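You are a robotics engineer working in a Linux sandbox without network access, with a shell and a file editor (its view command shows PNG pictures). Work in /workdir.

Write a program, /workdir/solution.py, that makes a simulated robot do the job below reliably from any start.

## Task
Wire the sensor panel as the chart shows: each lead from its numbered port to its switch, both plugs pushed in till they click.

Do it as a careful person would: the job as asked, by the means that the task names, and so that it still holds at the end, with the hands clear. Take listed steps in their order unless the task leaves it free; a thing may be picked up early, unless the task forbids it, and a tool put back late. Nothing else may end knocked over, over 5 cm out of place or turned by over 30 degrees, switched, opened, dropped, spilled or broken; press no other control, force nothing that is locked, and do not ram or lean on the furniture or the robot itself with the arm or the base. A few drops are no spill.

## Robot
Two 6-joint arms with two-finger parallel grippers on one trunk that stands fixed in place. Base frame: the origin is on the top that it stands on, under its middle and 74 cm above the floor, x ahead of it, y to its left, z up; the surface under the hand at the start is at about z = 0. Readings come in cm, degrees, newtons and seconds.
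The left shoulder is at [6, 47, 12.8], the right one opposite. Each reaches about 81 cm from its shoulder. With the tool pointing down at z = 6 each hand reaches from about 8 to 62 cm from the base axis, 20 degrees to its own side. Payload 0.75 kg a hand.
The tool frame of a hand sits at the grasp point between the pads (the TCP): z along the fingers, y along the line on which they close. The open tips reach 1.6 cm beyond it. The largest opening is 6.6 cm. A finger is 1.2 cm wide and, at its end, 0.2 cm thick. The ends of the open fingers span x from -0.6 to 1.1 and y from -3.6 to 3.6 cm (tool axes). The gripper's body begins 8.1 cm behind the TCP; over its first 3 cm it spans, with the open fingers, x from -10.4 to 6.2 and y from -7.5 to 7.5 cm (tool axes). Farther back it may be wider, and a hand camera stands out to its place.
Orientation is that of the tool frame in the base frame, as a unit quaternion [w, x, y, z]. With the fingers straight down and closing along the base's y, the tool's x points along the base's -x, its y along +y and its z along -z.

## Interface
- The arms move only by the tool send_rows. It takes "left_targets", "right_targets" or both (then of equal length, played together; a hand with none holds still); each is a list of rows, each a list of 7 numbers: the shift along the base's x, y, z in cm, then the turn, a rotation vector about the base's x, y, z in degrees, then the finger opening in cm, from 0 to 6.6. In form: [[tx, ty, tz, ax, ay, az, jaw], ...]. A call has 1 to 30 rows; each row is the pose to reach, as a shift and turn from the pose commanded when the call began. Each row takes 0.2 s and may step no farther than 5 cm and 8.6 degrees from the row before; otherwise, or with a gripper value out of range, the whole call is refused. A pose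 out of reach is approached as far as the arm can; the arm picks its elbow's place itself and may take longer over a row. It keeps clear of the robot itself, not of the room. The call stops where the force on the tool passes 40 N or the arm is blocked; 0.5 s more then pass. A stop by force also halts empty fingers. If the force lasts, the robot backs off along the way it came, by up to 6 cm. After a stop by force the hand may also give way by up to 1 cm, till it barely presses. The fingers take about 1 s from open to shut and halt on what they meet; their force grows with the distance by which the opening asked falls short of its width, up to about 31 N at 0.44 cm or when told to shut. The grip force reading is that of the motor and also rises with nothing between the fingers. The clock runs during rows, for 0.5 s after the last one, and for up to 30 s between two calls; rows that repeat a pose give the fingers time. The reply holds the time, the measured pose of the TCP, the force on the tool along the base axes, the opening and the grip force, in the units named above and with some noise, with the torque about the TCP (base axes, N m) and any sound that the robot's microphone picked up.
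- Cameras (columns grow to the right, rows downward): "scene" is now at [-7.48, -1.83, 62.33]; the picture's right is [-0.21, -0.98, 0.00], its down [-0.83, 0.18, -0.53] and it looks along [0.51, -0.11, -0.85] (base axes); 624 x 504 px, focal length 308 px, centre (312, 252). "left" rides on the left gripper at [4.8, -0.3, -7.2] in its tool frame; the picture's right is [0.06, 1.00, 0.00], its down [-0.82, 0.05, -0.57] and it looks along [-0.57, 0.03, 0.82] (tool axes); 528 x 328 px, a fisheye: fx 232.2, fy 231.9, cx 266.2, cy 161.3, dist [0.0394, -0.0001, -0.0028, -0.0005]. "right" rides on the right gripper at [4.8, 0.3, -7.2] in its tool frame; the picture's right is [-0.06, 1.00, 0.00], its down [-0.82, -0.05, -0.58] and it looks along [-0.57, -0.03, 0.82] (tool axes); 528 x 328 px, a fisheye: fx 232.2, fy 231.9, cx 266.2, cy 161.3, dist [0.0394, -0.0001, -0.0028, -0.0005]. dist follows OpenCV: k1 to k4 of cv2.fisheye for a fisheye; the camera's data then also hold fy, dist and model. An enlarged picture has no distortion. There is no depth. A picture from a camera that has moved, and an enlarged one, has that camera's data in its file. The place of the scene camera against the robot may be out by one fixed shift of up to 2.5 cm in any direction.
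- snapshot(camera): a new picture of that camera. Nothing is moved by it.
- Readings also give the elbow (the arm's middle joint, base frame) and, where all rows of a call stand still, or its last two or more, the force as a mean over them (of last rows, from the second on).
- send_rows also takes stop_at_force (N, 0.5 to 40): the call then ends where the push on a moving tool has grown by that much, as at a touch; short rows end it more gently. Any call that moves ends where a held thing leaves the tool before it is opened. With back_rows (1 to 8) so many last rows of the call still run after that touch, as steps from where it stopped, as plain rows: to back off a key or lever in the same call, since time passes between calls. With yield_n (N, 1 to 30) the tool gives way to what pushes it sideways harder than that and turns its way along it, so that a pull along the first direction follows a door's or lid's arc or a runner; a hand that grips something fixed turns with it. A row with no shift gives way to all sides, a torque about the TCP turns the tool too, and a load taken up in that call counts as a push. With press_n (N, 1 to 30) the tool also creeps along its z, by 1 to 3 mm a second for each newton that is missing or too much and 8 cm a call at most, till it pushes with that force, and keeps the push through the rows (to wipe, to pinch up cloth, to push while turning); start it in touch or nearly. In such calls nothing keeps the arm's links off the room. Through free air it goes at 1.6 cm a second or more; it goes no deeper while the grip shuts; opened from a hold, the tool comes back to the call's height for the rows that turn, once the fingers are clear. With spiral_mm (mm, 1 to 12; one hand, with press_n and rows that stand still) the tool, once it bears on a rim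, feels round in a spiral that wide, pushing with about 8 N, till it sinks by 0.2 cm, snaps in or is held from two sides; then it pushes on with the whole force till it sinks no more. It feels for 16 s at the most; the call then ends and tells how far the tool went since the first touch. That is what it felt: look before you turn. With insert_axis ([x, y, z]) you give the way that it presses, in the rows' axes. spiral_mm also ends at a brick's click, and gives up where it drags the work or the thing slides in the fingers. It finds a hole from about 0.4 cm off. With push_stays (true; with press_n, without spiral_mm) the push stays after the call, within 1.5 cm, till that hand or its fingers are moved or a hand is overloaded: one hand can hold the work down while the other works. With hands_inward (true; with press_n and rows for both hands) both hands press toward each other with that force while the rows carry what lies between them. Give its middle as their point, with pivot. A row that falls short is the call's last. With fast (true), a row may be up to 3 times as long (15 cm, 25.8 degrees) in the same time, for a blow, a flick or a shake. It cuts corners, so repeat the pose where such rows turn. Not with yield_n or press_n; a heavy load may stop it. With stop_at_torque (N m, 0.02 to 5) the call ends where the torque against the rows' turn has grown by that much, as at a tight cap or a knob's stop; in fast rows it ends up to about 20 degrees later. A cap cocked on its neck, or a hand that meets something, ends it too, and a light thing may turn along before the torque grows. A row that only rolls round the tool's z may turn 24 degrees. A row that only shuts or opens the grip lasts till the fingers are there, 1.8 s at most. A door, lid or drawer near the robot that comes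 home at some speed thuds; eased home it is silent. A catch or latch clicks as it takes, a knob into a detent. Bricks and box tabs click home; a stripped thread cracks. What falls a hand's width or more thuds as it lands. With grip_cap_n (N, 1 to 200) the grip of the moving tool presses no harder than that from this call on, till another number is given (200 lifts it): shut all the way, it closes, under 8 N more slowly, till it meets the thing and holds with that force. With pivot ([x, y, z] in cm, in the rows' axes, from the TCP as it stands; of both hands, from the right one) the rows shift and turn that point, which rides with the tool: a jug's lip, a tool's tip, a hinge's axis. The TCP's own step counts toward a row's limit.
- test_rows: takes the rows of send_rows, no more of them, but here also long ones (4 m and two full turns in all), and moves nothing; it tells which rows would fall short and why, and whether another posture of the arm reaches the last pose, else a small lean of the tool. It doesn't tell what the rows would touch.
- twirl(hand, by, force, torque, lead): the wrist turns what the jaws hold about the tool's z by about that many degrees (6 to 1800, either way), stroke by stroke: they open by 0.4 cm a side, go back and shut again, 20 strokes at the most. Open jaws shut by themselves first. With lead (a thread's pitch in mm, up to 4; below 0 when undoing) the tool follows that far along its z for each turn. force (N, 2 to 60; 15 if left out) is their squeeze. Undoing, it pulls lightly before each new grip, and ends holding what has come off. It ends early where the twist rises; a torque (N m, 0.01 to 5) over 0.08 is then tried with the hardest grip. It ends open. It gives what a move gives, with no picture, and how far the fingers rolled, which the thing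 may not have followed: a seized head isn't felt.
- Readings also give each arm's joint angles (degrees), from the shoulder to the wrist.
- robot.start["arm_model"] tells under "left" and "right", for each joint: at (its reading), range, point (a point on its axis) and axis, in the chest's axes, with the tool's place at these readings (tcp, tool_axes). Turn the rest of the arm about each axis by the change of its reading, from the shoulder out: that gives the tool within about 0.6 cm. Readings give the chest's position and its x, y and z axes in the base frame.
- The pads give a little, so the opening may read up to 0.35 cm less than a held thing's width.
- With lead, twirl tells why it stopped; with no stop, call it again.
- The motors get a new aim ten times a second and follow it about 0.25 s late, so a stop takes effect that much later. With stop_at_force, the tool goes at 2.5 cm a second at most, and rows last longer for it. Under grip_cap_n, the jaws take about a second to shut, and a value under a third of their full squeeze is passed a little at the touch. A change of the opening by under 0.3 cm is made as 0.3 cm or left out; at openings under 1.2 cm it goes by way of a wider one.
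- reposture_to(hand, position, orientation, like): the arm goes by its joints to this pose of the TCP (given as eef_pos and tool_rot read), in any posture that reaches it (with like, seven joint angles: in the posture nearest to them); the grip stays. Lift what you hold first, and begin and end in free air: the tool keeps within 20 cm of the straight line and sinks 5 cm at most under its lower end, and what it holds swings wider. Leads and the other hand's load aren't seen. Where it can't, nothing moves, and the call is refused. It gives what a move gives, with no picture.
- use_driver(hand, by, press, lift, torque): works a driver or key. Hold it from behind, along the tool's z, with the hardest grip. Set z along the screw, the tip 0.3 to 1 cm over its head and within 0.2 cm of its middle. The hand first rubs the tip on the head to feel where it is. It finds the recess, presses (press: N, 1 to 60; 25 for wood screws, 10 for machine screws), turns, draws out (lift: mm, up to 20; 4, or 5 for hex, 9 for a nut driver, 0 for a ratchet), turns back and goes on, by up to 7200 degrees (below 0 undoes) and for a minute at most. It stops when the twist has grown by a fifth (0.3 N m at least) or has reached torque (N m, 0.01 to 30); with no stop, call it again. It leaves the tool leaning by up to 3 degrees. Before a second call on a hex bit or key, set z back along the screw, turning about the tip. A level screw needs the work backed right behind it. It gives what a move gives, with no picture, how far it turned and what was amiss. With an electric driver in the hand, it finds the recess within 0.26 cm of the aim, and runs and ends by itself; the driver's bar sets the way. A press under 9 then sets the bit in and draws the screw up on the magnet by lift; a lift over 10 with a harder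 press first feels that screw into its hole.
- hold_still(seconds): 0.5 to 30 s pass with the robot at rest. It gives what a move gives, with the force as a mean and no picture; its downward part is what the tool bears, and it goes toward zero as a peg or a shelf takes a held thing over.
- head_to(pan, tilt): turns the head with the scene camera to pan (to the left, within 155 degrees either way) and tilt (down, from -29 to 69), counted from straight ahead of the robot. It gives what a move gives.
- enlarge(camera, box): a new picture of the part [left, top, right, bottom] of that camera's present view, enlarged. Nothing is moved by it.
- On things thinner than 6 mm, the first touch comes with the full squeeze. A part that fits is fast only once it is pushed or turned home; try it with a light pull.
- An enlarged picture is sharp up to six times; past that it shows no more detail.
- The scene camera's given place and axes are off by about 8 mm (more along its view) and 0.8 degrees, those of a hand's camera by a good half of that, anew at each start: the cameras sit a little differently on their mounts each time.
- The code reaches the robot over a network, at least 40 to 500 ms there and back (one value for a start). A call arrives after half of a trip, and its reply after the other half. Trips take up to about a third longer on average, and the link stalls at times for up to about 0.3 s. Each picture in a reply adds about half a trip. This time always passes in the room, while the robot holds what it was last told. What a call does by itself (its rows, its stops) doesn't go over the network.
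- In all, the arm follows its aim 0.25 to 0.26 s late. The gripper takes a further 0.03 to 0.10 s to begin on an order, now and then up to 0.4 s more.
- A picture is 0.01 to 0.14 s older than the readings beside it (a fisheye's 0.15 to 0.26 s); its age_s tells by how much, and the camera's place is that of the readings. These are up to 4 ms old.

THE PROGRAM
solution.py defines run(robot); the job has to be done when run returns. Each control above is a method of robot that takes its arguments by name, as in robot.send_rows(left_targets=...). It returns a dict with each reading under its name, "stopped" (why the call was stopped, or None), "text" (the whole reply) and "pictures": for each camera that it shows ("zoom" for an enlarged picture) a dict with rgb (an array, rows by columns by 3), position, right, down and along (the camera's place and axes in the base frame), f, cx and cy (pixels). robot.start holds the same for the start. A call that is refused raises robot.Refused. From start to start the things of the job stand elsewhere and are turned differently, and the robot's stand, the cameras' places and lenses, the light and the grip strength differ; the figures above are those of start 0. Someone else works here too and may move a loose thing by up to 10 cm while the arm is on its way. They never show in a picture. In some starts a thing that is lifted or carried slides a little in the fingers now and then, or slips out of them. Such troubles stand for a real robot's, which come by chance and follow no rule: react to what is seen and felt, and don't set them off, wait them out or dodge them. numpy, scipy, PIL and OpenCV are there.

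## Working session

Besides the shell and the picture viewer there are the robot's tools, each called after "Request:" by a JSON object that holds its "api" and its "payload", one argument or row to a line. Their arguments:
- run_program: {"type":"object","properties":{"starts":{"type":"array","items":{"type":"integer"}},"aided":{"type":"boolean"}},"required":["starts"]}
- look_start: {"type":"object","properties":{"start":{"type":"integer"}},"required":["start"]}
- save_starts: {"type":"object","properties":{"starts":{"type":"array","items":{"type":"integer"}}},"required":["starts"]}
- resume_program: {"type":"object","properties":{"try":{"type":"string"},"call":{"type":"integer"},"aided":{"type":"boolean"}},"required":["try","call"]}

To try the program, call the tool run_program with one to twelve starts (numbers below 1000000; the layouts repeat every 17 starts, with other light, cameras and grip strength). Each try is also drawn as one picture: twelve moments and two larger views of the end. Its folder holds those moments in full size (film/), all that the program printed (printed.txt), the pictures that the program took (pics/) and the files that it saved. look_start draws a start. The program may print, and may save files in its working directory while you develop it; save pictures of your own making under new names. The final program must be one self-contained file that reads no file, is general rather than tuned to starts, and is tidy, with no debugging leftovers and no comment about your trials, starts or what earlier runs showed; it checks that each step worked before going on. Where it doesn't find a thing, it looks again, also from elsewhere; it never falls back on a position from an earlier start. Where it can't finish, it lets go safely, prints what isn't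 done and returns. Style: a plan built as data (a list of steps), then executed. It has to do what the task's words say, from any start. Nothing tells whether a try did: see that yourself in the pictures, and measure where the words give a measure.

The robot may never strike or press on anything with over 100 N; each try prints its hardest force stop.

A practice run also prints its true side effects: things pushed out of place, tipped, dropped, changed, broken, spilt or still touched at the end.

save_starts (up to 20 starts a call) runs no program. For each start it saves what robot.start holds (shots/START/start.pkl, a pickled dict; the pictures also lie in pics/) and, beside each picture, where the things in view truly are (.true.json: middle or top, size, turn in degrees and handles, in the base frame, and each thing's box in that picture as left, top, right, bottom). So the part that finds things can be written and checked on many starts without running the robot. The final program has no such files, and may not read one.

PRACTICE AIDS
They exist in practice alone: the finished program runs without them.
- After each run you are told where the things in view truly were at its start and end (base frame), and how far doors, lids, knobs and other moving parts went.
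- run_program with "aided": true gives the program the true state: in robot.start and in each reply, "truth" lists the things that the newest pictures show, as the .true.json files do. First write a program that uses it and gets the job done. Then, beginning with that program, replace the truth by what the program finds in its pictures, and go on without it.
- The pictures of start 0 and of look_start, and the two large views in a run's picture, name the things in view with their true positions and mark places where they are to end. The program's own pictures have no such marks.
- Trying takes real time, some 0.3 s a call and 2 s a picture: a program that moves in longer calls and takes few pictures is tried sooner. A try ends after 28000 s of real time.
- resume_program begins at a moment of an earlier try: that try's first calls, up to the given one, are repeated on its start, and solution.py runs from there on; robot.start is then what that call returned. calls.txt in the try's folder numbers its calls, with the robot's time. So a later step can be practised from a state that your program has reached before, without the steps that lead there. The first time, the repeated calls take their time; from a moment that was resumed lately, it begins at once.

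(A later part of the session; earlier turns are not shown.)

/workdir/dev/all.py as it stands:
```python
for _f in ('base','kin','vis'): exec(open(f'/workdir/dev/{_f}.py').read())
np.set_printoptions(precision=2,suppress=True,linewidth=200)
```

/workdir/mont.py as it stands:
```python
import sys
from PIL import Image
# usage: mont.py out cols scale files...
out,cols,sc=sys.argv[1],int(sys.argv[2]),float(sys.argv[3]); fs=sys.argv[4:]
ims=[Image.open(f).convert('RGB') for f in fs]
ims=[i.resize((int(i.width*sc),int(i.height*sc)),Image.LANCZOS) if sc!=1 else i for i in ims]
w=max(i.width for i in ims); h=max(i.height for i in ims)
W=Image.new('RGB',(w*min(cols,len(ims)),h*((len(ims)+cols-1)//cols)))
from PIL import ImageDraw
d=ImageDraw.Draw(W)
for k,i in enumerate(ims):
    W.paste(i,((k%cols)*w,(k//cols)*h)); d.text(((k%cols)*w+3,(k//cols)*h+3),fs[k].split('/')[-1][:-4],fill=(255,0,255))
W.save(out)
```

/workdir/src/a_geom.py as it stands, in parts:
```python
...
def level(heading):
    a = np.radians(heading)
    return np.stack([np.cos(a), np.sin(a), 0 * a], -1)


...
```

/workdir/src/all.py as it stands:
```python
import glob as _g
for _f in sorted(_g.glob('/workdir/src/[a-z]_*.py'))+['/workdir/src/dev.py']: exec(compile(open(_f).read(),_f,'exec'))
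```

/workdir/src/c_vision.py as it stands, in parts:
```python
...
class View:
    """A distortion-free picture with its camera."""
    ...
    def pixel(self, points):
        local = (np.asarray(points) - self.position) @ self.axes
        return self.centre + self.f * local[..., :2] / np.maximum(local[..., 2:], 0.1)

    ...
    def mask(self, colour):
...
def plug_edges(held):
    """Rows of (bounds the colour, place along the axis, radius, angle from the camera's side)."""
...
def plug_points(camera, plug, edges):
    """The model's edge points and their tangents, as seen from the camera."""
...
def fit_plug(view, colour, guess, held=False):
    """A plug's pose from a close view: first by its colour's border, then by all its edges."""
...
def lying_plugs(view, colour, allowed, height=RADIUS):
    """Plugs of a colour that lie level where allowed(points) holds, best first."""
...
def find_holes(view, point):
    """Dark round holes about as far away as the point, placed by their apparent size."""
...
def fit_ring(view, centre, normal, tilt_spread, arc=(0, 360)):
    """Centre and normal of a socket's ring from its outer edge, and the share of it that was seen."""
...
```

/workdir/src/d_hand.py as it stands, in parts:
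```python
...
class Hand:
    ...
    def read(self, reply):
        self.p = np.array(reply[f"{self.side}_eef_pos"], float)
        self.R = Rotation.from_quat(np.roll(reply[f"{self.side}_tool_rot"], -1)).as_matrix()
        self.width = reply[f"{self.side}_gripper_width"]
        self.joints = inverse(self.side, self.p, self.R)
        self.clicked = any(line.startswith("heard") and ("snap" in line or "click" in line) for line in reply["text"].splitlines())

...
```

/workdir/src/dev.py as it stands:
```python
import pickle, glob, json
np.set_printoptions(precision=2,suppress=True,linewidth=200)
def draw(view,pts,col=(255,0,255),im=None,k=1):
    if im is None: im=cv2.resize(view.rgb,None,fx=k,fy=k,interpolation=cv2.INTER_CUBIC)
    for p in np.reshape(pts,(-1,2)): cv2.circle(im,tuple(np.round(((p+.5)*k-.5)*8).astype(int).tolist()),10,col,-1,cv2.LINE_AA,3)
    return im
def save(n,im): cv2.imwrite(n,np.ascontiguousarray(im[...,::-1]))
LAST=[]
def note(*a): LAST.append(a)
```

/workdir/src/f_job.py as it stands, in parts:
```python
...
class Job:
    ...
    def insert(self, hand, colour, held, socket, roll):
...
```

```bash
cd /workdir; wc -l runs/017_start0/log.txt; head -120 runs/017_start0/log.txt | cut -c1-200
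```

```text
1188 runs/017_start0/log.txt
[0] == calibrate 0
[3] calibrate left [-0.73  0.2  -0.09] 1.0
[4] calibrate right [ 0.18  0.35 -0.46] 0.73
[4] == read_panel 0
[9] likeness [0.57 0.99 0.63 0.98 0.59 0.99 0.72 0.98 0.74 0.98]
[9] likeness [0.18 0.99 0.31 0.99 0.16 0.91 0.27 0.91 0.27 0.95]
[9] wiring {'orange': [1, 2], 'yellow': [0, 4], 'green': [3, 7], 'blue': [6, 8], 'purple': [5, 9]} [38.6  15.85  5.  ] -0.16
[9] == measure_panel 0
[12]   locate left 1 3 4 [(np.float64(3.0), 0.4, -0.3, -0.2), (np.float64(7.6), 0.3, 7.5, -0.3)]
[17]   locate right 4 3 4 [(np.float64(0.1), -0.8, -0.7, -0.2), (np.float64(3.6), -0.8, 2.6, -0.1)]
[19] scene shift [-0.2  -0.47  0.  ]
[19] == survey 0
[21] survey {'o': [(30, 25, 89, 0.98), (31, -22, -92, 0.98)], 'y': [(13, 17, 84, 0.99), (8, -29, -97, 0.99)], 'g': [(34, 8, 79, 0.96), (33, -38, -91, 0.97)], 'b': [(19, 23, 88, 1.0), (18, -24, -92, 0.
[21] == draw_out orange 0
[23] survey {'o': [(30, 25, 90, 0.98), (31, -22, -93, 0.98)], 'y': [(13, 17, 84, 0.99), (8, -29, -97, 0.99)], 'g': [(34, 8, 79, 0.96), (33, -38, -91, 0.97)], 'b': [(19, 23, 88, 1.0), (18, -24, -92, 1.
[23] pick orange right 10 28 8 2.3 gap 7.4
[26]    seen [ 30.6  -23.03   0.57] -95 -2 1.0 0.84 shift [-0.17 -0.06 -0.  ]
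[27]    place [-0.14 -0.1  -0.06] [-0.07  0.52 -0.34] sag [-0.15 -1.14  0.12 -0.15 -1.58 -0.22]
[28]    seen [ 30.75 -23.18   0.53] -95 -2 0.86
[28]    hold [ 0.04 -1.3   2.95]
[29]    place [0.09 0.07 0.11] [-0.11 -0.13  0.46] sag [-0.19 -1.14  0.22 -0.02 -1.65 -0.07]
[30]    down [0.02 0.08 0.07] z 1.92
[31]    shut 1.29 [0.07 0.02 0.05]
[33]    held [-1.02 -0.13  2.07] [-0.89 -0.02  0.46] 0.71 w 1.29
[33] lay [ 27.28 -11.44   2.07] -75 1.5
[38] == draw_out orange 1
[41] survey {'o': [(21, 26, 131, 0.99), (32, -16, -84, 0.96)], 'y': [(13, 17, 84, 0.99), (8, -29, -97, 0.99)], 'g': [(39, 13, 72, 0.75), (31, -33, -97, 0.96)], 'b': [(19, 23, 91, 1.0), (18, -24, -91, 
[41] pick orange right 20 35 8 2.9 gap 6.3
[44]    seen [ 31.77 -17.62   0.46] -85 -2 1.0 0.82 shift [-0.4 -0.1 -0. ]
[45]    place [ 0.01 -0.12 -0.21] [-0.01  0.03 -0.22] sag [-0.28 -1.18 -0.19  0.11 -1.12 -0.34]
[46]    seen [ 31.97 -17.79   0.45] -85 -2 0.84
[46]    hold [ 0.23 -1.8   2.66]
[47]    place [0.11 0.08 0.06] [ 0.03 -0.1   0.16] sag [-0.26 -1.21 -0.07  0.18 -1.14 -0.25]
[48]    down [0.02 0.11 0.17] z 1.95
[49]    shut 1.22 [0.1  0.07 0.14]
[50]    ** ['stopped in row 3 (right hand): the held thing left the tool; the commanded pose is now the measured one']
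[50] !! the right hand stopped: stopped in row 3 (right hand): the held thing left the tool; the commanded pose is now the measured one
[53] == draw_out orange 2
[55] survey {'o': [(44, 29, 69, 0.97), (31, -16, -86, 0.98)], 'y': [(13, 17, 84, 0.99), (8, -29, -97, 0.99)], 'g': [(39, 13, 72, 0.83), (32, -33, -92, 0.96)], 'b': [(19, 23, 91, 1.0), (18, -24, -91, 1
[55] pick orange right 10 28 8 1.7 gap 7.3
[58]    seen [ 30.87 -17.55   0.56] -88 -2 1.0 0.81 shift [-0.24 -0.04 -0.  ]
[59]    place [ 0.19 -0.17 -0.07] [ 0.1   0.11 -0.43] sag [ 0.22 -0.41 -0.28 -0.07  0.07 -0.16]
[60]    seen [ 30.97 -17.53   0.77] -91 3 0.28
[60] !! the orange plug isn't where it was
[62] == draw_out orange 3
[64] survey {'o': [(44, 29, 69, 0.97), (31, -16, -86, 0.98)], 'y': [(13, 17, 84, 0.99), (8, -29, -97, 0.99)], 'g': [(39, 13, 72, 0.83), (32, -33, -92, 0.96)], 'b': [(19, 23, 91, 1.0), (18, -24, -91, 1
[64] pick orange right 10 28 8 1.8 gap 7.3
[67]    seen [ 30.88 -17.53   0.58] -88 -2 1.0 0.83 shift [-0.23 -0.02 -0.  ]
[68]    place [ 0.2  -0.17  0.01] [ 0.11 -0.37 -0.37] sag [ 0.16 -0.28 -0.54  0.31  0.18 -0.74]
[69]    seen [ 30.97 -17.32   0.88] -88 -3 0.36
[69]    hold [ 0.06 -1.3   2.95]
[70]    place [-0.02  0.09 -0.11] [0.2  0.39 0.56] sag [ 0.17 -0.31 -0.55  0.2   0.36 -0.4 ]
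[71]    down [-0.    0.02  0.04] z 2.26
[72]    shut 1.29 [ 0.02 -0.01 -0.03]
[74]    held [-1.14 -0.29  2.36] [-0.89 -0.1   0.44] 0.7 w 1.29
[74] drag [44.02 28.55  0.7 ] (-1.5082811649041687, np.float64(0.6315517588132388), array([19., -2., 22.])) (14.942222932208281, np.float64(0.5523136194225468), array([ 13., -18.,  22.]))
[77]    held [-1.   -0.26  2.33] [-0.89 -0.08  0.44] 0.69 w 1.26
[77] lay [ 15.25 -17.35   2.34] -75 1.3
[82] == draw_out orange 4
[87] survey {'o': [(32, 11, 32, 0.97), (16, -18, -37, 0.99)], 'y': [(13, 18, 83, 0.99), (8, -29, -97, 1.0)], 'g': [(22, 8, 50, 0.98), (31, -30, -33, 0.99)], 'b': [(19, 23, 91, 0.99), (19, -24, -88, 1.
[87] == draw_out green 0
[89] survey {'o': [(32, 11, 32, 0.97), (16, -18, -36, 0.99)], 'y': [(13, 18, 84, 0.99), (8, -29, -96, 1.0)], 'g': [(22, 8, 50, 0.98), (31, -30, -33, 0.98)], 'b': [(19, 23, 91, 0.99), (19, -24, -89, 1.
[89] == plug_in green 7 0
[91] survey {'o': [(32, 11, 32, 0.97), (16, -18, -36, 0.99)], 'y': [(13, 18, 84, 0.99), (8, -29, -96, 1.0)], 'g': [(22, 8, 50, 0.98), (31, -30, -33, 0.99)], 'b': [(19, 23, 91, 0.99), (19, -24, -89, 1.
[91] pick green right 0 28 0 0.0 gap 7.6
[94]    seen [ 31.7  -30.73   0.61] -33 -2 0.99 0.79 shift [-0.11 -0.41 -0.  ]
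[95]    place [-0.02 -0.12  0.02] [-0.23  0.02 -0.15] sag [ 0.43  0.05  0.11 -0.99 -0.42  1.02]
[96]    seen [ 31.79 -30.84   0.67] -33 -2 0.8
[96]    hold [ 0.  -1.3  2.7]
[97]    place [-0.06 -0.03  0.  ] [0.18 0.19 0.23] sag [ 0.5   0.16  0.02 -1.12 -0.3   1.27]
[98]    down [-0.05 -0.05 -0.03] z 1.86
[99]    shut 1.29 [-0.02 -0.11 -0.05]
[101]    held [-0.91 -0.05  1.84] [-0.88  0.    0.47] 0.67 w 1.29
[101] insert green 7 right 0
[104]   locate right 7 1 3 [(np.float64(0.2), 0.6, -0.3, 0.0), (np.float64(25.4), 0.6, 7.1, 0.0)]
[105]    place [-0.    0.12 -0.05] [0.42 0.39 0.07] sag [ 0.82 -0.24  0.69 -3.34 -0.36  3.34]
[106]    held [-0.92  0.    1.85] [-0.88 -0.    0.47] 0.72 w 1.29
[106]    ring [ 38.49 -26.63   4.98] -0.6 -0.9 1.0 miss 2.71 [ 0.   -0.29  0.23]
[107]    place [-0.01 -0.07 -0.01] [-0.31 -0.05 -0.18] sag [ 0.76 -0.27  0.7  -3.19 -0.54  3.15]
[108]    held [-0.89 -0.01  1.89] [-0.89 -0.    0.46] 0.7 w 1.29
[108]    ring [ 38.41 -26.64   5.06] 4.9 -30.9 0.54 miss 0.76 [0.29 0.03 0.49]
[109]    place [ 0.12 -0.46 -0.27] [-2.36  0.06 -1.62] sag [ 0.61 -0.67  0.93 -2.2  -1.03  1.74]
[110]    held [-0.94  0.    1.93] [-0.89 -0.    0.46] 0.74 w 1.29
[110] !! the pin or the socket can't be seen well
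[116] == plug_in green 7 1
[118] survey {'o': [(32, 10, 17, 0.96), (15, -19, -35, 0.93)], 'y': [(13, 18, 85, 0.99), (8, -29, -96, 1.0)], 'g': [(21, 9, 62, 0.98), (25, -30, -28, 0.98)], 'b': [(19, 23, 88, 0.99), (20, -24, -85, 1
[118] pick green right 0 28 0 0.0 gap 13.5
[121]    seen [ 25.46 -31.49   0.79] -31 -6 0.99 0.78 shift [-0.45 -0.55  0.  ]
[122]    place [-0.06 -0.19 -0.1 ] [-0.17  0.36 -0.49] sag [ 0.76  0.19  0.06 -1.28 -0.44  1.46]
[123]    seen [ 25.68 -31.87   0.72] -32 -3 0.81
[123]    hold [ 0.01 -1.3   2.7 ]
[124]    place [0.03 0.   0.07] [ 0.26 -0.31  0.33] sag [ 0.73  0.37 -0.07 -1.09 -0.3   1.4 ]
[125]    down [-0.04 -0.01  0.09] z 2.04
[126]    shut 1.29 [-0.04 -0.03  0.03]
[128]    held [-0.97 -0.05  2.  ] [-0.88  0.01  0.47] 0.69 w 1.29
[128] insert green 7 right 0
[131]   locate right 7 1 2 [(np.float64(19.0), 5.0, 3.0, -2.0), (np.float64(21.5), 5.0, -3.7, -2.0)]
[131] !! the socket isn't where it was expected
[137] == plug_in green 7 2
[139] survey {'o': [(32, 10, 18, 0.96), (15, -20, -37, 0.77)], 'y': [(13, 18, 82, 0.99), (7, -29, -98, 1.0)], 'g': [(21, 9, 60, 0.98), (26, -28, -14, 0.97)], 'b': [(19, 23, 87, 0.99), (20, -23, -80, 0
[139] pick green right 0 28 0 0.0 gap 11.8
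[142]    seen [ 27.38 -28.37   0.81] -15 -7 0.99 0.74 shift [-0.31 -0.35  0.  ]
[143]    place [-0.   -0.23 -0.13] [-0.23  0.41 -0.27] sag [ 0.99  0.17  0.06 -1.8  -0.33  2.09]
[144]    seen [ 27.56 -28.44   0.94] -15 -7 0.77
[144]    hold [ 0.02 -1.3   2.7 ]
[145]    place [-0.04  0.18  0.03] [ 0.1  -0.22  0.27] sag [ 0.8   0.14  0.1  -1.65 -0.3   1.91]
[146]    down [-0.12 -0.01  0.01] z 2.28
[147]    shut 1.29 [-0.11 -0.03 -0.03]
[149]    held [-0.98 -0.03  1.9 ] [-0.87  0.    0.49] 0.65 w 1.29
[149] insert green 7 right 0
[152]   locate right 7 0 2 []
[152] !! the socket isn't where it was expected
[158] == plug_in green 7 3
[160] survey {'o': [(32, 11, 17, 0.97), (15, -20, -41, 0.99)], 'y': [(13, 18, 82, 0.99), (7, -29, -98, 1.0)], 'g': [(21, 9, 64, 0.98), (27, -27, -14, 0.96)], 'b': [(19, 23, 87, 0.99), (20, -23, -82, 0
[160] pick green right 0 28 0 0.0 gap 11.7
[163]    seen [ 27.49 -27.46   0.79] -14 -5 0.98 0.75 shift [-0.31 -0.37  0.  ]
[164]    place [ 0.07 -0.15 -0.05] [-0.29  0.26 -0.23] sag [ 0.73  0.08  0.13 -1.5  -0.35  1.67]
[165]    seen [ 27.63 -27.52   0.91] -14 -6 0.77
[165]    hold [ 0.02 -1.3   2.7 ]
[166]    place [-0.06 -0.03  0.03] [-0.01 -0.03  0.17] sag [ 0.69  0.16  0.06 -1.48 -0.35  1.7 ]
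```

```bash
cd /workdir && ls runs/017_start0/pics | grep png | head -12; ls runs/017_start0/pics/*.png | wc -l; cat > pics.py <<'EOF'
import sys,glob,subprocess
# pics.py run cols scale n n n ...
run=glob.glob(f'/workdir/runs/{sys.argv[1]}*')[0]; fs=[]
for n in sys.argv[4:]: fs+=sorted(glob.glob(f'{run}/pics/{int(n):03d}_*.png'))
subprocess.run(['python3','/workdir/mont.py','/workdir/v/a.png',sys.argv[2],sys.argv[3]]+fs)
EOF
sed -n 1,12p runs/017_start0/calls.txt; python3 pics.py 017 4 0.75 4 28 33 46 60 69 74 104 106 108 131 152
```

```text
000_left.png
000_right.png
000_scene.png
003_zoom.png
004_zoom.png
007_scene.png
008_zoom.png
009_zoom.png
010_zoom.png
014_zoom.png
021_zoom.png
025_zoom.png
221
1 1.4 s send_rows
2 3.0 s send_rows
3 3.3 s enlarge
4 3.7 s enlarge
5 5.2 s head_to
6 5.5 s snapshot
7 5.8 s enlarge
8 6.2 s enlarge
9 6.7 s enlarge
10 11.1 s send_rows
11 12.7 s send_rows
12 12.9 s enlarge
```

View /workdir/runs/017_start0/film.png

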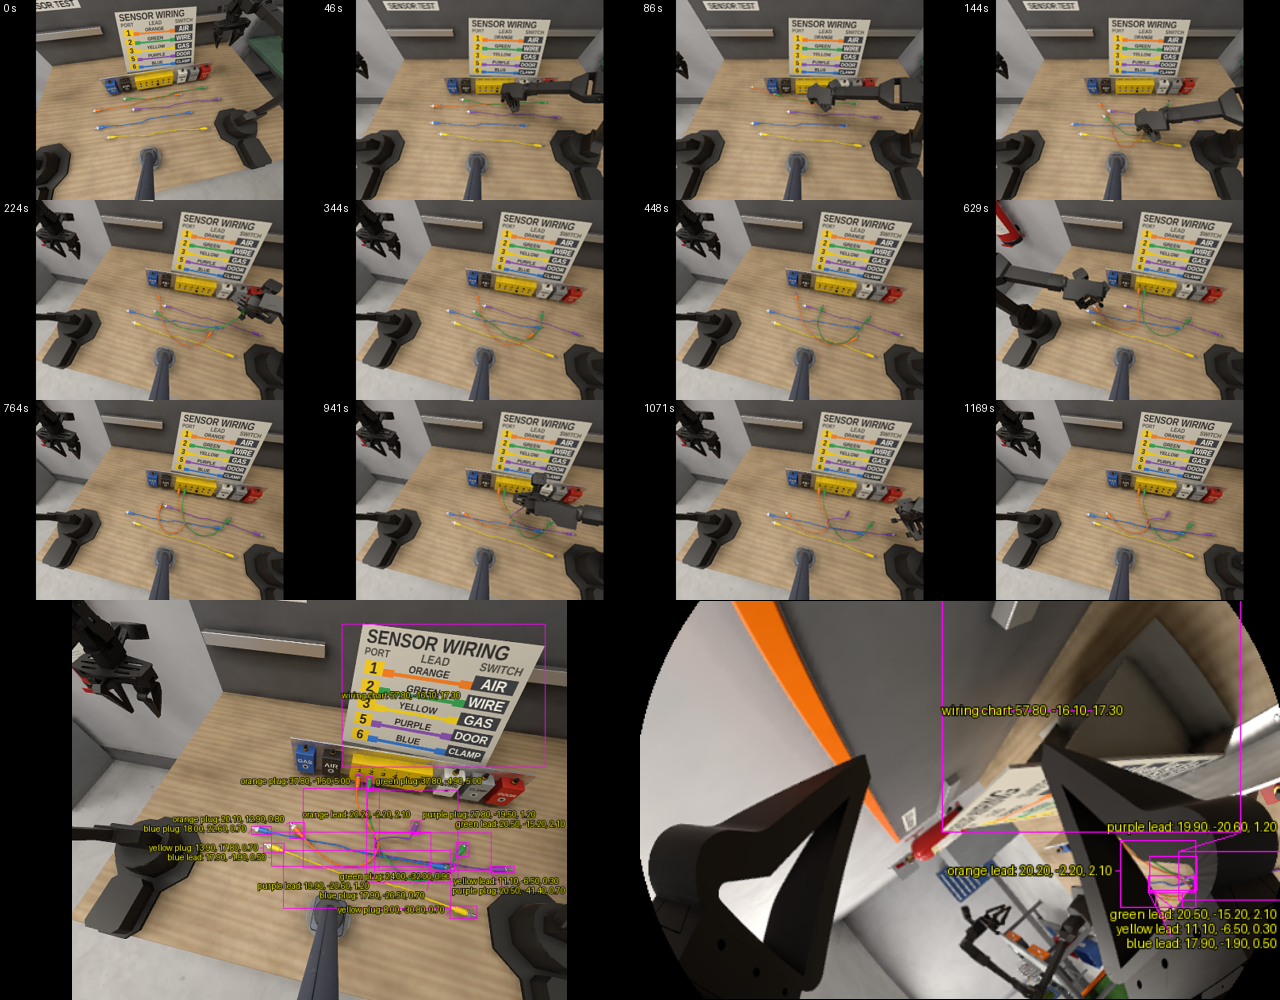

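```bash
cd /workdir && cat > pics.py <<'EOF'
import sys,glob,subprocess,json
import numpy as np
from PIL import Image
def folder(r): return (glob.glob(f'/workdir/runs/{r}') or glob.glob(f'/workdir/runs/{r}*'))[0]
def table(r):
    run=folder(r); calls=[int(l.split()[0]) for l in open(run+'/calls.txt') if 'enlarge' in l]
    return dict(zip(calls,sorted(glob.glob(run+'/pics/*_zoom.png'),key=lambda f:int(f.split('/')[-1].split('_')[0]))))
def picture(r,n):
    f=table(r)[n]; j=json.load(open(f[:-4]+'.json')); j['rgb']=np.array(Image.open(f).convert('RGB')); return j
if __name__=='__main__':
    T=table(sys.argv[1]); import os,shutil; fs=[]
    for n in sys.argv[4:]: shutil.copy(T[int(n)],f'/workdir/v/{n}.png'); fs.append(f'/workdir/v/{n}.png')
    subprocess.run(['python3','/workdir/mont.py','/workdir/v/a.png',sys.argv[2],sys.argv[3]]+fs)
    for f in fs: os.remove(f)
EOF
cat runs/017_start0/pics/004_zoom.json | cut -c1-600; python3 pics.py 017 4 0.9 4 28 33 46 60 69 74 104 106 108 131 152
```

```text
{"position": [25.22, -48.72, 34.2], "right": [0.0647, 0.9979, 0.0017], "down": [0.8165, -0.0539, 0.5749], "along": [0.5738, -0.0358, -0.8182], "f": 428.0, "cx": 260.3, "cy": 293.5, "age_s": 0.173}
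```

View /workdir/v/a.png

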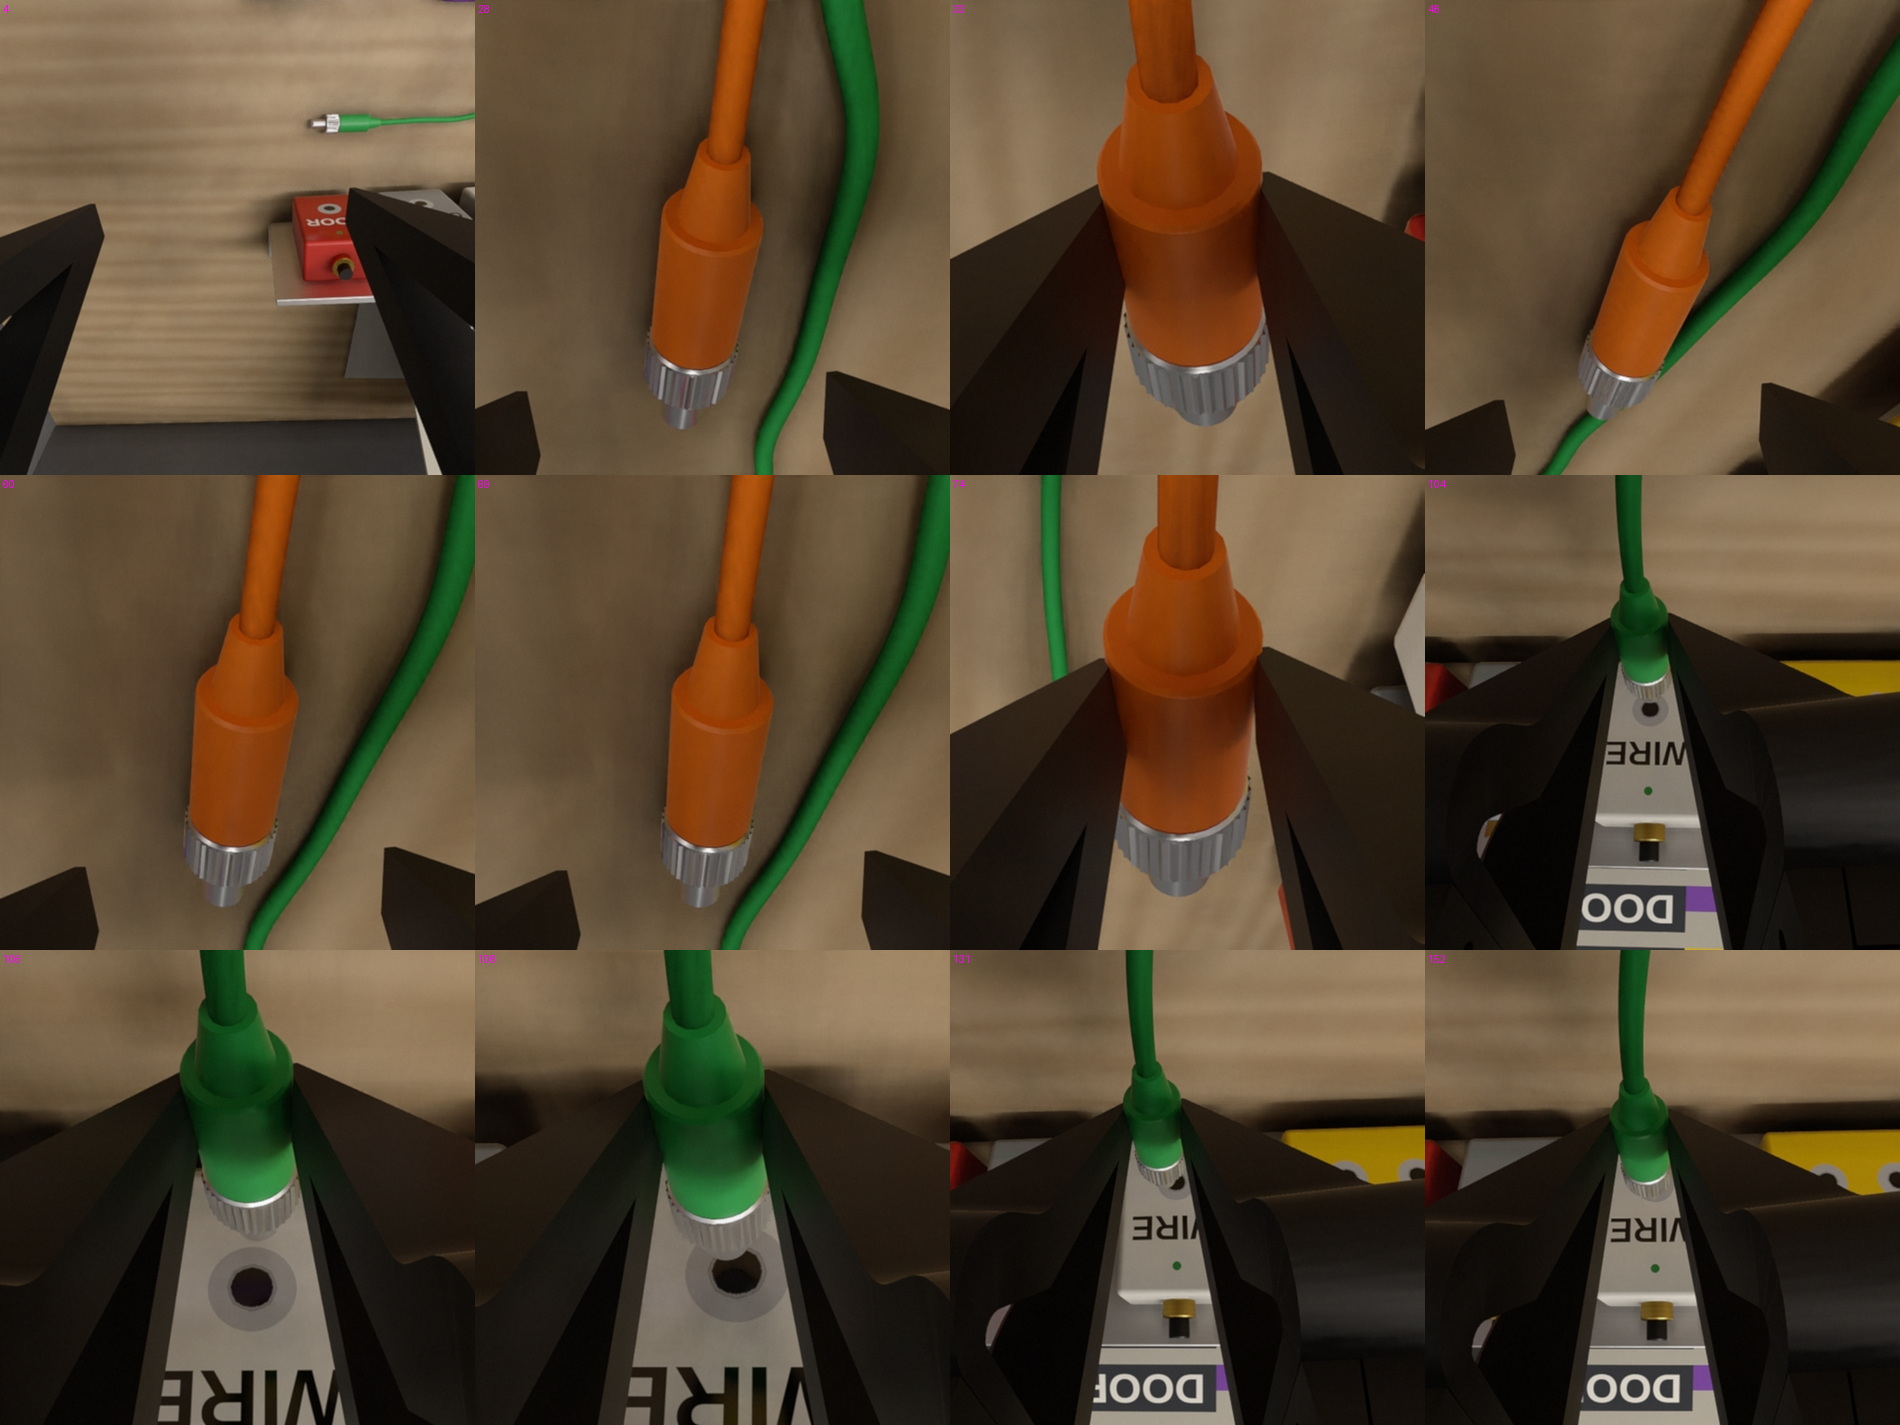

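```bash
cd /workdir && grep -nE "!!|==|insert|push|\*\*|lay|pick" runs/017_start0/log.txt | sed -n '28,112p' | cut -c1-150
```

```text
99:[137] == plug_in green 7 2
101:[139] pick green right 0 28 0 0.0 gap 11.8
110:[149] insert green 7 right 0
112:[152] !! the socket isn't where it was expected
113:[158] == plug_in green 7 3
115:[160] pick green right 0 28 0 0.0 gap 11.7
124:[170] insert green 7 right 0
126:[173] !! the socket isn't where it was expected
127:[179] == plug_in green 7 4
129:[183] pick green right 0 28 0 0.0 gap 11.8
138:[193] insert green 7 right 0
140:[196] !! the socket isn't where it was expected
141:[202] == plug_in green 7 5
143:[206] pick green right 0 28 0 0.0 gap 11.5
152:[216] insert green 7 right 0
154:[219] !! the socket isn't where it was expected
155:[225] == plug_in green 3 0
157:[227] pick green right 0 28 0 0.0 gap 17.2
166:[237] insert green 3 right 0
168:[240] !! the socket isn't where it was expected
169:[246] == plug_in green 3 1
171:[248] pick green right 0 28 0 0.0 gap 11.5
180:[258] insert green 3 right 0
182:[261] !! the socket isn't where it was expected
183:[267] == plug_in green 3 2
185:[269] pick green right 0 28 0 0.0 gap 11.7
194:[279] insert green 3 right 0
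205:[290]    push 2 [0.14 0.   0.01] [-0.29 -0.19  0.34] False
206:[291]    push 4 [ 0.34 -0.01  0.03] [-0.43 -0.19  0.42] False
207:[292]    push 6 [ 0.57 -0.02  0.01] [-0.29 -0.3   0.34] False
208:[293]    push 8 [ 0.67 -0.01  0.03] [-0.29 -0.3   0.34] False
209:[294]    push 10 [0.75 0.03 0.02] [-0.52 -0.41  0.28] False
210:[295]    ** ['heard: snap']
211:[295]    push 12 [ 1.18 -0.03  0.04] [-0.29 -0.77  0.34] True
212:[299] == plug_in orange 2 0
214:[302] pick orange right 0 28 0 0.0 gap 24.9
223:[312] insert orange 2 right 0
225:[315] !! the socket isn't where it was expected
226:[321] == plug_in orange 2 1
228:[323] pick orange left 0 28 0 0.0 gap 11.4
237:[333] insert orange 2 left 0
248:[344]    push 2 [ 0.07 -0.05  0.05] [ 0.23 -0.03  0.09] False
249:[345]    push 4 [ 0.26 -0.04  0.03] [ 0.01 -0.28  0.04] False
250:[346]    push 6 [ 0.48 -0.01  0.  ] [ 0.38 -0.61 -0.58] False
251:[347]    push 8 [ 0.58 -0.   -0.01] [ 0.36 -0.75 -0.47] False
252:[348]    push 10 [ 0.66 -0.05 -0.01] [ 0.5  -0.75 -0.56] False
253:[349]    ** ['heard: snap']
254:[349]    push 12 [1.09 0.01 0.1 ] [ 0.57 -0.86 -0.89] True
255:[353] == plug_in orange 1 0
257:[356] pick orange left 0 28 0 0.0 gap 9.8
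266:[366] insert orange 1 left 0
268:[369] !! the socket isn't where it was expected
269:[375] == plug_in orange 1 1
271:[377] pick orange left 0 28 0 0.0 gap 17.1
280:[387] insert orange 1 left 0
282:[390] !! the socket isn't where it was expected
283:[396] == plug_in orange 1 2
285:[398] pick orange left 0 28 0 0.0 gap 12.4
294:[408] insert orange 1 left 0
296:[411] !! the socket isn't where it was expected
297:[417] == plug_in orange 1 3
299:[419] pick orange left 0 28 0 0.0 gap 12.8
308:[429] insert orange 1 left 0
310:[432] !! the socket isn't where it was expected
311:[438] == plug_in orange 1 4
313:[442] pick orange left 0 28 0 0.0 gap 12.8
322:[452] insert orange 1 left 0
324:[455] !! the socket isn't where it was expected
325:[461] == plug_in orange 1 5
327:[465] pick orange left 0 28 0 0.0 gap 12.8
336:[475] insert orange 1 left 0
338:[478] !! the socket isn't where it was expected
339:[484] == plug_in purple 5 0
341:[486] pick purple right 0 28 0 0.0 gap 11.8
350:[496] insert purple 5 right 0
352:[499] !! the socket isn't where it was expected
353:[505] == plug_in purple 5 1
355:[507] pick purple right 0 28 0 0.0 gap 10.0
364:[517] insert purple 5 right 0
371:[524] !! the pin or the socket can't be seen well
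372:[530] == plug_in purple 5 2
374:[532] pick purple right 0 28 0 0.0 gap 9.7
383:[542] insert purple 5 right 0
390:[549] !! the pin or the socket can't be seen well
391:[555] == plug_in purple 5 3
```

```bash
cd /workdir && cat > dev/t_x.py <<'EOF'
exec(open('/workdir/src/all.py').read())
import sys; sys.path.insert(0,'/workdir'); import pics
ims=[]
for n in (60,69):
    v=View(pics.picture('017',n)); m=v.mask('orange'); f=lying_plugs(v,'orange',lambda p:p[:,0]>0)[0]; g=fit_plug(v,'orange',f); print(f,g)
    im=v.rgb.copy(); im[m]=im[m]//2+[0,0,127]; ims.append(draw(v,v.pixel(plug_points(v.position,g,plug_edges(False))[0]),im=im))
for n in (12,17):
    v=View(pics.picture('017',n)); im=v.rgb.copy()
    for h in find_holes(v,np.array([38.6,8 if n==12 else -8,5])):
        c,m,s=fit_ring(v,h,level(0),3); print(n,h,c,m,s); draw(v,v.pixel(c),im=im)
    ims.append(im)
save('v/a.png',np.hstack(ims))
EOF
python3 dev/t_x.py
```

```text
Plug(origin=array([ 30.7 , -17.52,   0.7 ]), axis=array([ 0.04, -1.  , -0.  ]), score=1.0) Plug(origin=array([ 30.75, -17.78,   0.47]), axis=array([ 0.02, -1.  , -0.05]), score=0.3574668266028646)
Plug(origin=array([ 30.7 , -17.51,   0.7 ]), axis=array([ 0.03, -1.  , -0.  ]), score=1.0) Plug(origin=array([ 30.75, -17.73,   0.51]), axis=array([ 0.03, -1.  , -0.05]), score=0.3728687092702139)
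12 [39.59 15.81  3.64] [38.31 15.3   4.29] [ 1.    0.01 -0.04] 1.0
12 [41.17  7.36  2.92] [38.33  7.48  4.35] [ 1.    0.01 -0.04] 1.0
12 [42.12  5.98  5.67] [43.6   5.8   5.15] [ 0.89 -0.01  0.45] 0.7777777777777778
12 [33.21 12.81 11.69] [33.56 13.   11.6 ] [0.96 0.1  0.26] 0.3055555555555556
17 [ 39.81 -15.37   3.5 ] [ 38.19 -14.71   4.28] [ 1.    0.   -0.05] 1.0
17 [40.45 -4.56  3.55] [38.15 -4.88  4.62] [ 1.   -0.01 -0.04] 1.0
17 [41.27 -8.27  3.03] [38.16 -8.14  4.54] [ 0.67 -0.06 -0.74] 1.0
17 [ 35.03 -11.31  15.31] [ 35.61 -11.38  15.34] [ 0.79 -0.19 -0.58] 0.375
```

View /workdir/v/a.png

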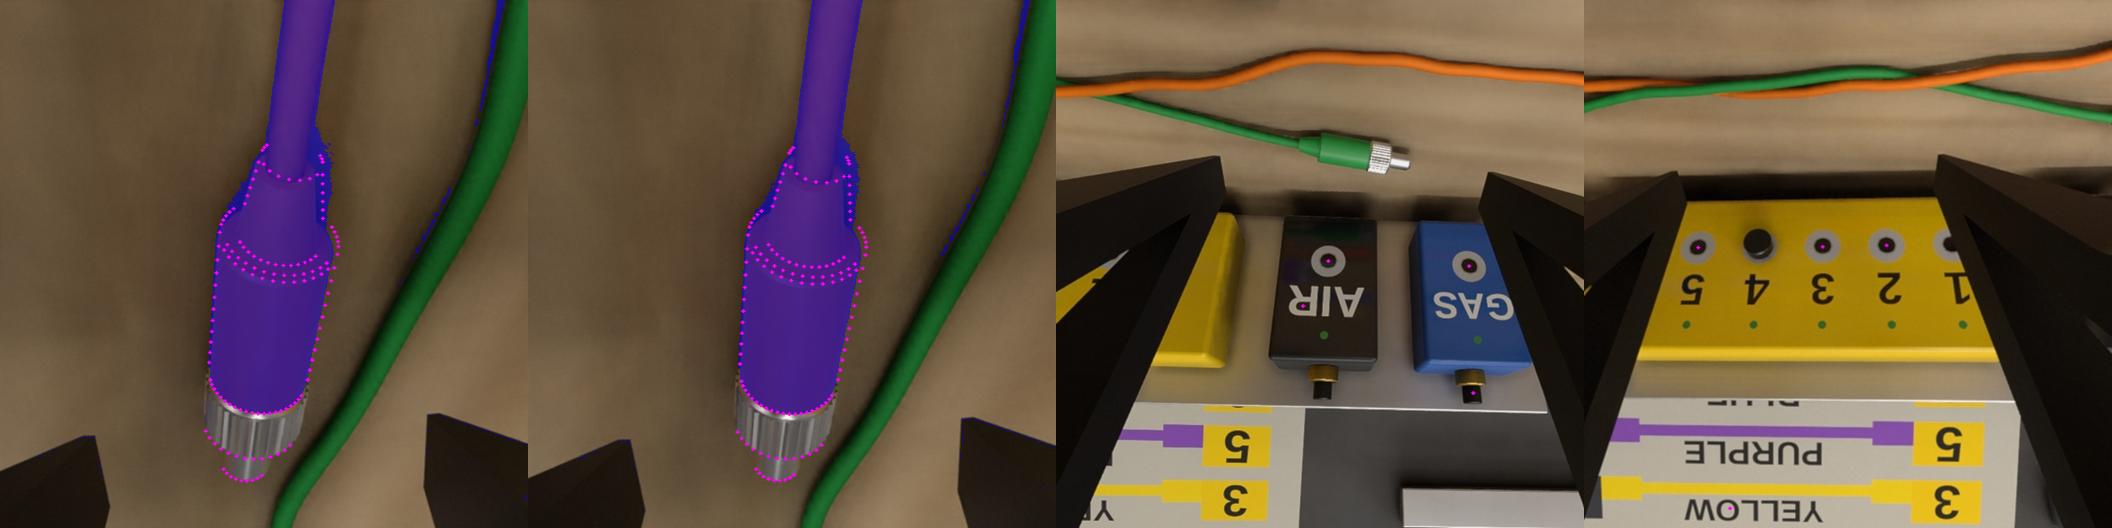

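```bash
cd /workdir && n=$(grep -n "no free way" runs/017_start0/log.txt | head -1 | cut -d: -f1); sed -n "364,371p;383,390p;$((n-22)),$((n+2))p" runs/017_start0/log.txt | cut -c1-170; grep -c . runs/017_start0/calls.txt
```

```text
[517] insert purple 5 right 0
[520]   locate right 5 1 2 [(np.float64(0.5), 0.3, -0.6, -0.7), (np.float64(18.7), 0.3, 6.1, -0.7)]
[521]    place [-0.01  0.13 -0.02] [ 0.3  -0.32  0.45] sag [ 0.38  0.08  0.07 -1.29  0.76  1.62]
[522]    held [-0.74 -0.04  2.09] [-0.71 -0.01  0.7 ] 0.43 w 1.29
[522]    ring [ 36.88 -15.12   4.5 ] 17.1 -5.9 0.65 miss 1.49 [ 0.22 -0.65  0.15]
[523]    place [-0.04 -0.09 -0.1 ] [-0.5   0.93  0.04] sag [ 0.55  0.06  0.25 -2.54  0.72  2.98]
[524]    held [-0.69 -0.01  2.07] [-0.71 -0.01  0.7 ] 0.47 w 1.29
[524] !! the pin or the socket can't be seen well
[542] insert purple 5 right 0
[545]   locate right 5 2 3 [(np.float64(0.0), 0.0, 0.0, 0.1), (np.float64(25.6), 0.1, 6.7, 0.1)]
[546]    place [0.13 0.14 0.08] [0.16 0.22 0.24] sag [ 0.48 -0.13  0.35 -1.49  0.43  1.88]
[547]    held [-0.73 -0.03  2.13] [-0.74  0.    0.67] 0.49 w 1.26
[547]    ring [ 37.43 -15.03   4.54] 11.1 -6.7 0.76 miss 2.01 [ 0.12 -0.48  0.22]
[548]    place [-0.15 -0.19 -0.17] [-0.03  0.61 -0.19] sag [ 0.55 -0.07  0.2  -1.91  0.5   2.13]
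[549]    held [-0.64  0.05  2.03] [-0.74  0.    0.67] 0.6 w 1.26
[549] !! the pin or the socket can't be seen well
[648]    place [-0.21 -0.06  4.18] [-1.46 -0.49  0.62] sag [ -3.39  11.85   8.82   0.01 -22.12   4.7 ]
[649]    down [-0.6  -0.33  5.1 ] z 6.97
[650]    shut 0.0 [-0.63 -0.35  5.01]
[650] !! the fingers missed the purple plug
[653] == plug_in purple 9 1
[656] survey {'o': [(19, 13, 54, 0.98)], 'y': [(13, 18, 83, 0.99), (7, -29, -98, 1.0)], 'g': [(22, -30, -36, 0.98)], 'b': [(17, 22, 87, 1.0), (17, -25, -87, 0.92)], 'p': 
[656] pick purple right 0 28 0 0.0 gap 18.9
[659]    seen [ 19.28 -40.92   0.62] -79 -3 1.0 0.35 shift [-0.29 -0.38 -0.  ]
[660]    place [-2.79 -2.46  5.93] [-4.56 -0.34 -6.67] sag [ -8.47  29.34  18.88  -1.18 -57.18   2.57]
[661]    seen [ 19.27 -40.87   0.68] -79 -3 0.32
[661]    hold [ 0.  -1.3  2.7]
[662]    place [-2.75 -2.56  6.88] [-5.1  -0.27 -6.9 ] sag [ -9.92  36.26  20.67  -2.72 -68.9    1.42]
[663]    down [-3.28 -2.86  8.43] z 10.34
[664]    shut 0.0 [-3.29 -2.87  8.44]
[664] !! the fingers missed the purple plug
[667] == plug_in purple 9 2
[670] survey {'o': [(19, 13, 54, 0.98)], 'y': [(13, 18, 83, 0.99), (7, -29, -98, 1.0)], 'g': [(22, -30, -36, 0.98)], 'b': [(17, 22, 87, 1.0), (17, -25, -88, 0.92)], 'p': 
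[670] pick purple right 0 28 0 0.0 gap 18.9
[673] !! the purple plug isn't where it was
[674] == plug_in purple 9 3
[677] survey {'o': [(19, 13, 54, 0.98)], 'y': [(13, 18, 82, 0.99), (7, -29, -98, 1.0)], 'g': [(22, -30, -36, 0.98)], 'b': [(17, 22, 87, 1.0), (17, -25, -88, 0.92)], 'p': 
[677] pick purple right 0 28 0 0.0 gap 18.9
[677] !! no free way for the arm
[679] == plug_in purple 9 4
[685] survey {'o': [(19, 13, 54, 0.98)], 'y': [(13, 18, 83, 0.99), (7, -29, -98, 1.0)], 'g': [(22, -30, -36, 0.98)], 'b': [(17, 22, 87, 1.0), (17, -25, -87, 0.92)], 'p': 
694
```

```bash
cd /workdir && grep -n "^\[64[0-8]\]" runs/017_start0/log.txt | cut -c1-190; sed -n '391,460p' runs/017_start0/log.txt | grep -E "!!|\*\*|ring|held" | cut -c1-150 | head -20;  python3 pics.py 017 4 0.7 520 522 524 547 549 644 646 659; ls runs/017_start0/film
```

```text
454:[640] == plug_in purple 9 0
455:[642] survey {'o': [(19, 13, 54, 0.98)], 'y': [(13, 18, 82, 0.99), (7, -29, -98, 1.0)], 'g': [(22, -30, -36, 0.98)], 'b': [(17, 22, 87, 1.0), (17, -25, -87, 0.92)], 'p': [(26, -18, -21, 
456:[642] pick purple right 0 28 0 0.0 gap 18.9
457:[645]    seen [ 19.36 -40.85   0.66] -79 -3 1.0 0.8 shift [-0.21 -0.33  0.  ]
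458:[646]    place [0.18 0.1  4.74] [-2.58 -0.93  1.03] sag [ -2.52   8.34   6.87   0.42 -16.28   3.36]
459:[647]    seen [ 19.37 -40.87   0.64] -79 -3 0.82
460:[647]    hold [ 0.  -1.3  2.7]
461:[648]    place [-0.21 -0.06  4.18] [-1.46 -0.49  0.62] sag [ -3.39  11.85   8.82   0.01 -22.12   4.7 ]
[567]    held [-0.73 -0.07  2.17] [-0.74 -0.01  0.68] 0.62 w 1.26
[572]    held [-0.71 -0.04  2.2 ] [-0.74 -0.02  0.67] 0.49 w 1.26
[572]    ring [ 37.88 -15.05   4.47] 4.8 -4.7 0.72 miss 2.44 [ 0.03 -0.21  0.16]
[574]    held [-0.75 -0.01  2.23] [-0.74 -0.01  0.67] 0.45 w 1.26
[574] !! the pin or the socket can't be seen well
[594]    held [-0.98 -0.09  2.25] [-0.75 -0.01  0.66] 0.5 w 1.29
[599]    held [-0.94 -0.06  2.23] [-0.75 -0.01  0.66] 0.46 w 1.29
[599]    ring [ 38.07 -15.05   4.46] -0.1 -3.0 0.71 miss 2.66 [ 0.   -0.2   0.04]
[601]    held [-0.95 -0.05  2.17] [-0.75 -0.01  0.66] 0.49 w 1.29
[601]    ring [ 35.77 -14.93   5.19] 26.4 -20.3 0.53 miss -1.16 [-0.2   0.55  0.18]
[604]    held [-0.95  0.02  2.21] [-0.75 -0.01  0.66] 0.52 w 1.29
[604] !! the pin or the socket can't be seen well
[624]    held [-0.59 -0.06  2.14] [-0.74  0.    0.67] 0.65 w 1.29
[629]    held [-0.62 -0.01  2.2 ] [-0.74  0.    0.67] 0.49 w 1.29
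[629]    ring [ 37.62 -15.01   4.53] 6.6 -1.4 0.67 miss 2.21 [ 0.04 -0.38 -0.01]
[631]    held [-0.58 -0.01  2.05] [-0.74 -0.    0.67] 0.66 w 1.29
[631]    ring [ 35.22 -15.3    5.25] 35.6 -21.4 0.53 miss -1.29 [-0.32  0.51  0.09]
[634]    held [-0.57  0.04  2.14] [-0.74 -0.01  0.67] 0.61 w 1.29
[634] !! the pin or the socket can't be seen well
00_0s.png
01_46s.png
02_86s.png
03_144s.png
04_224s.png
05_344s.png
06_448s.png
07_629s.png
08_764s.png
09_941s.png
10_1071s.png
11_1169s.pngTraceback (most recent call last):
  File "/workdir/pics.py", line 12, in <module>
    for n in sys.argv[4:]: shutil.copy(T[int(n)],f'/workdir/v/{n}.png'); fs.append(f'/workdir/v/{n}.png')
                                       ~^^^^^^^^
KeyError: 644
```

View /workdir/v/a.png

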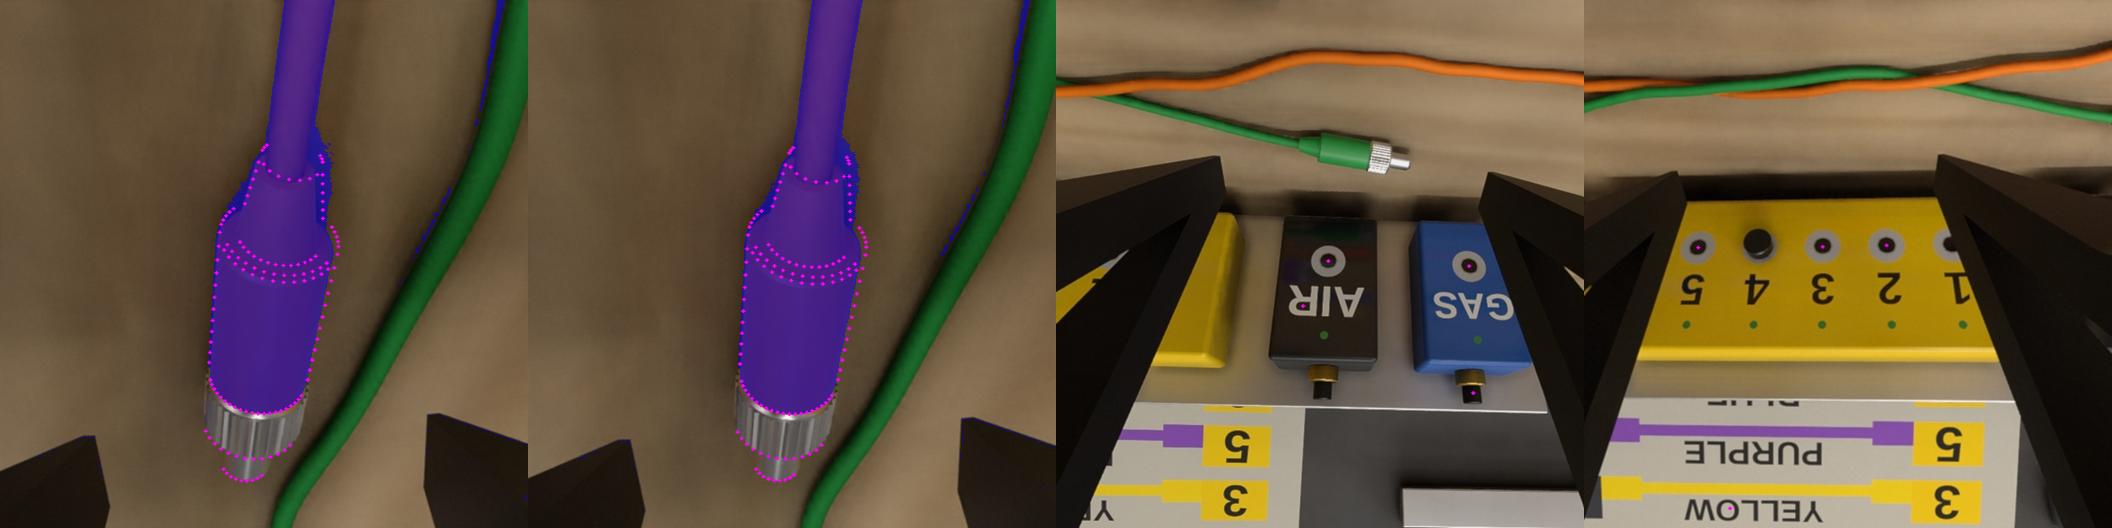

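```bash
cd /workdir && sed -n '353,420p' runs/017_start0/log.txt | grep -E "seen|down|shut" | cut -c1-150 | head -8;  python3 pics.py 017 4 0.7 511 517 520 522 524 645 647 659; sed -n '643,650p' runs/017_start0/calls.txt
```

```text
[510]    seen [ 28.67 -15.36   1.08] -36 -24 0.88 0.75 shift [-0.58 -0.12  0.  ]
[512]    seen [ 28.88 -15.51   1.03] -36 -21 0.4
[514]    down [-0.06  0.01  0.15] z 2.81
[515]    shut 1.29 [-0.1  -0.17 -0.05]
[524] !! the pin or the socket can't be seen well
[535]    seen [ 29.13 -17.24   0.95] -34 -20 0.91 0.77 shift [-0.44 -0.16  0.  ]
[537]    seen [ 29.26 -17.31   1.01] -34 -20 0.74
[539]    down [0.01 0.   0.08] z 2.7
643 1071.1 s send_rows
644 1072.9 s send_rows
645 1073.2 s enlarge
646 1074.8 s send_rows
647 1075.1 s enlarge
648 1076.7 s send_rows
649 1078.8 s send_rows
650 1080.2 s send_rowsTraceback (most recent call last):
  File "/workdir/pics.py", line 12, in <module>
    for n in sys.argv[4:]: shutil.copy(T[int(n)],f'/workdir/v/{n}.png'); fs.append(f'/workdir/v/{n}.png')
                                       ~^^^^^^^^
KeyError: 511
```

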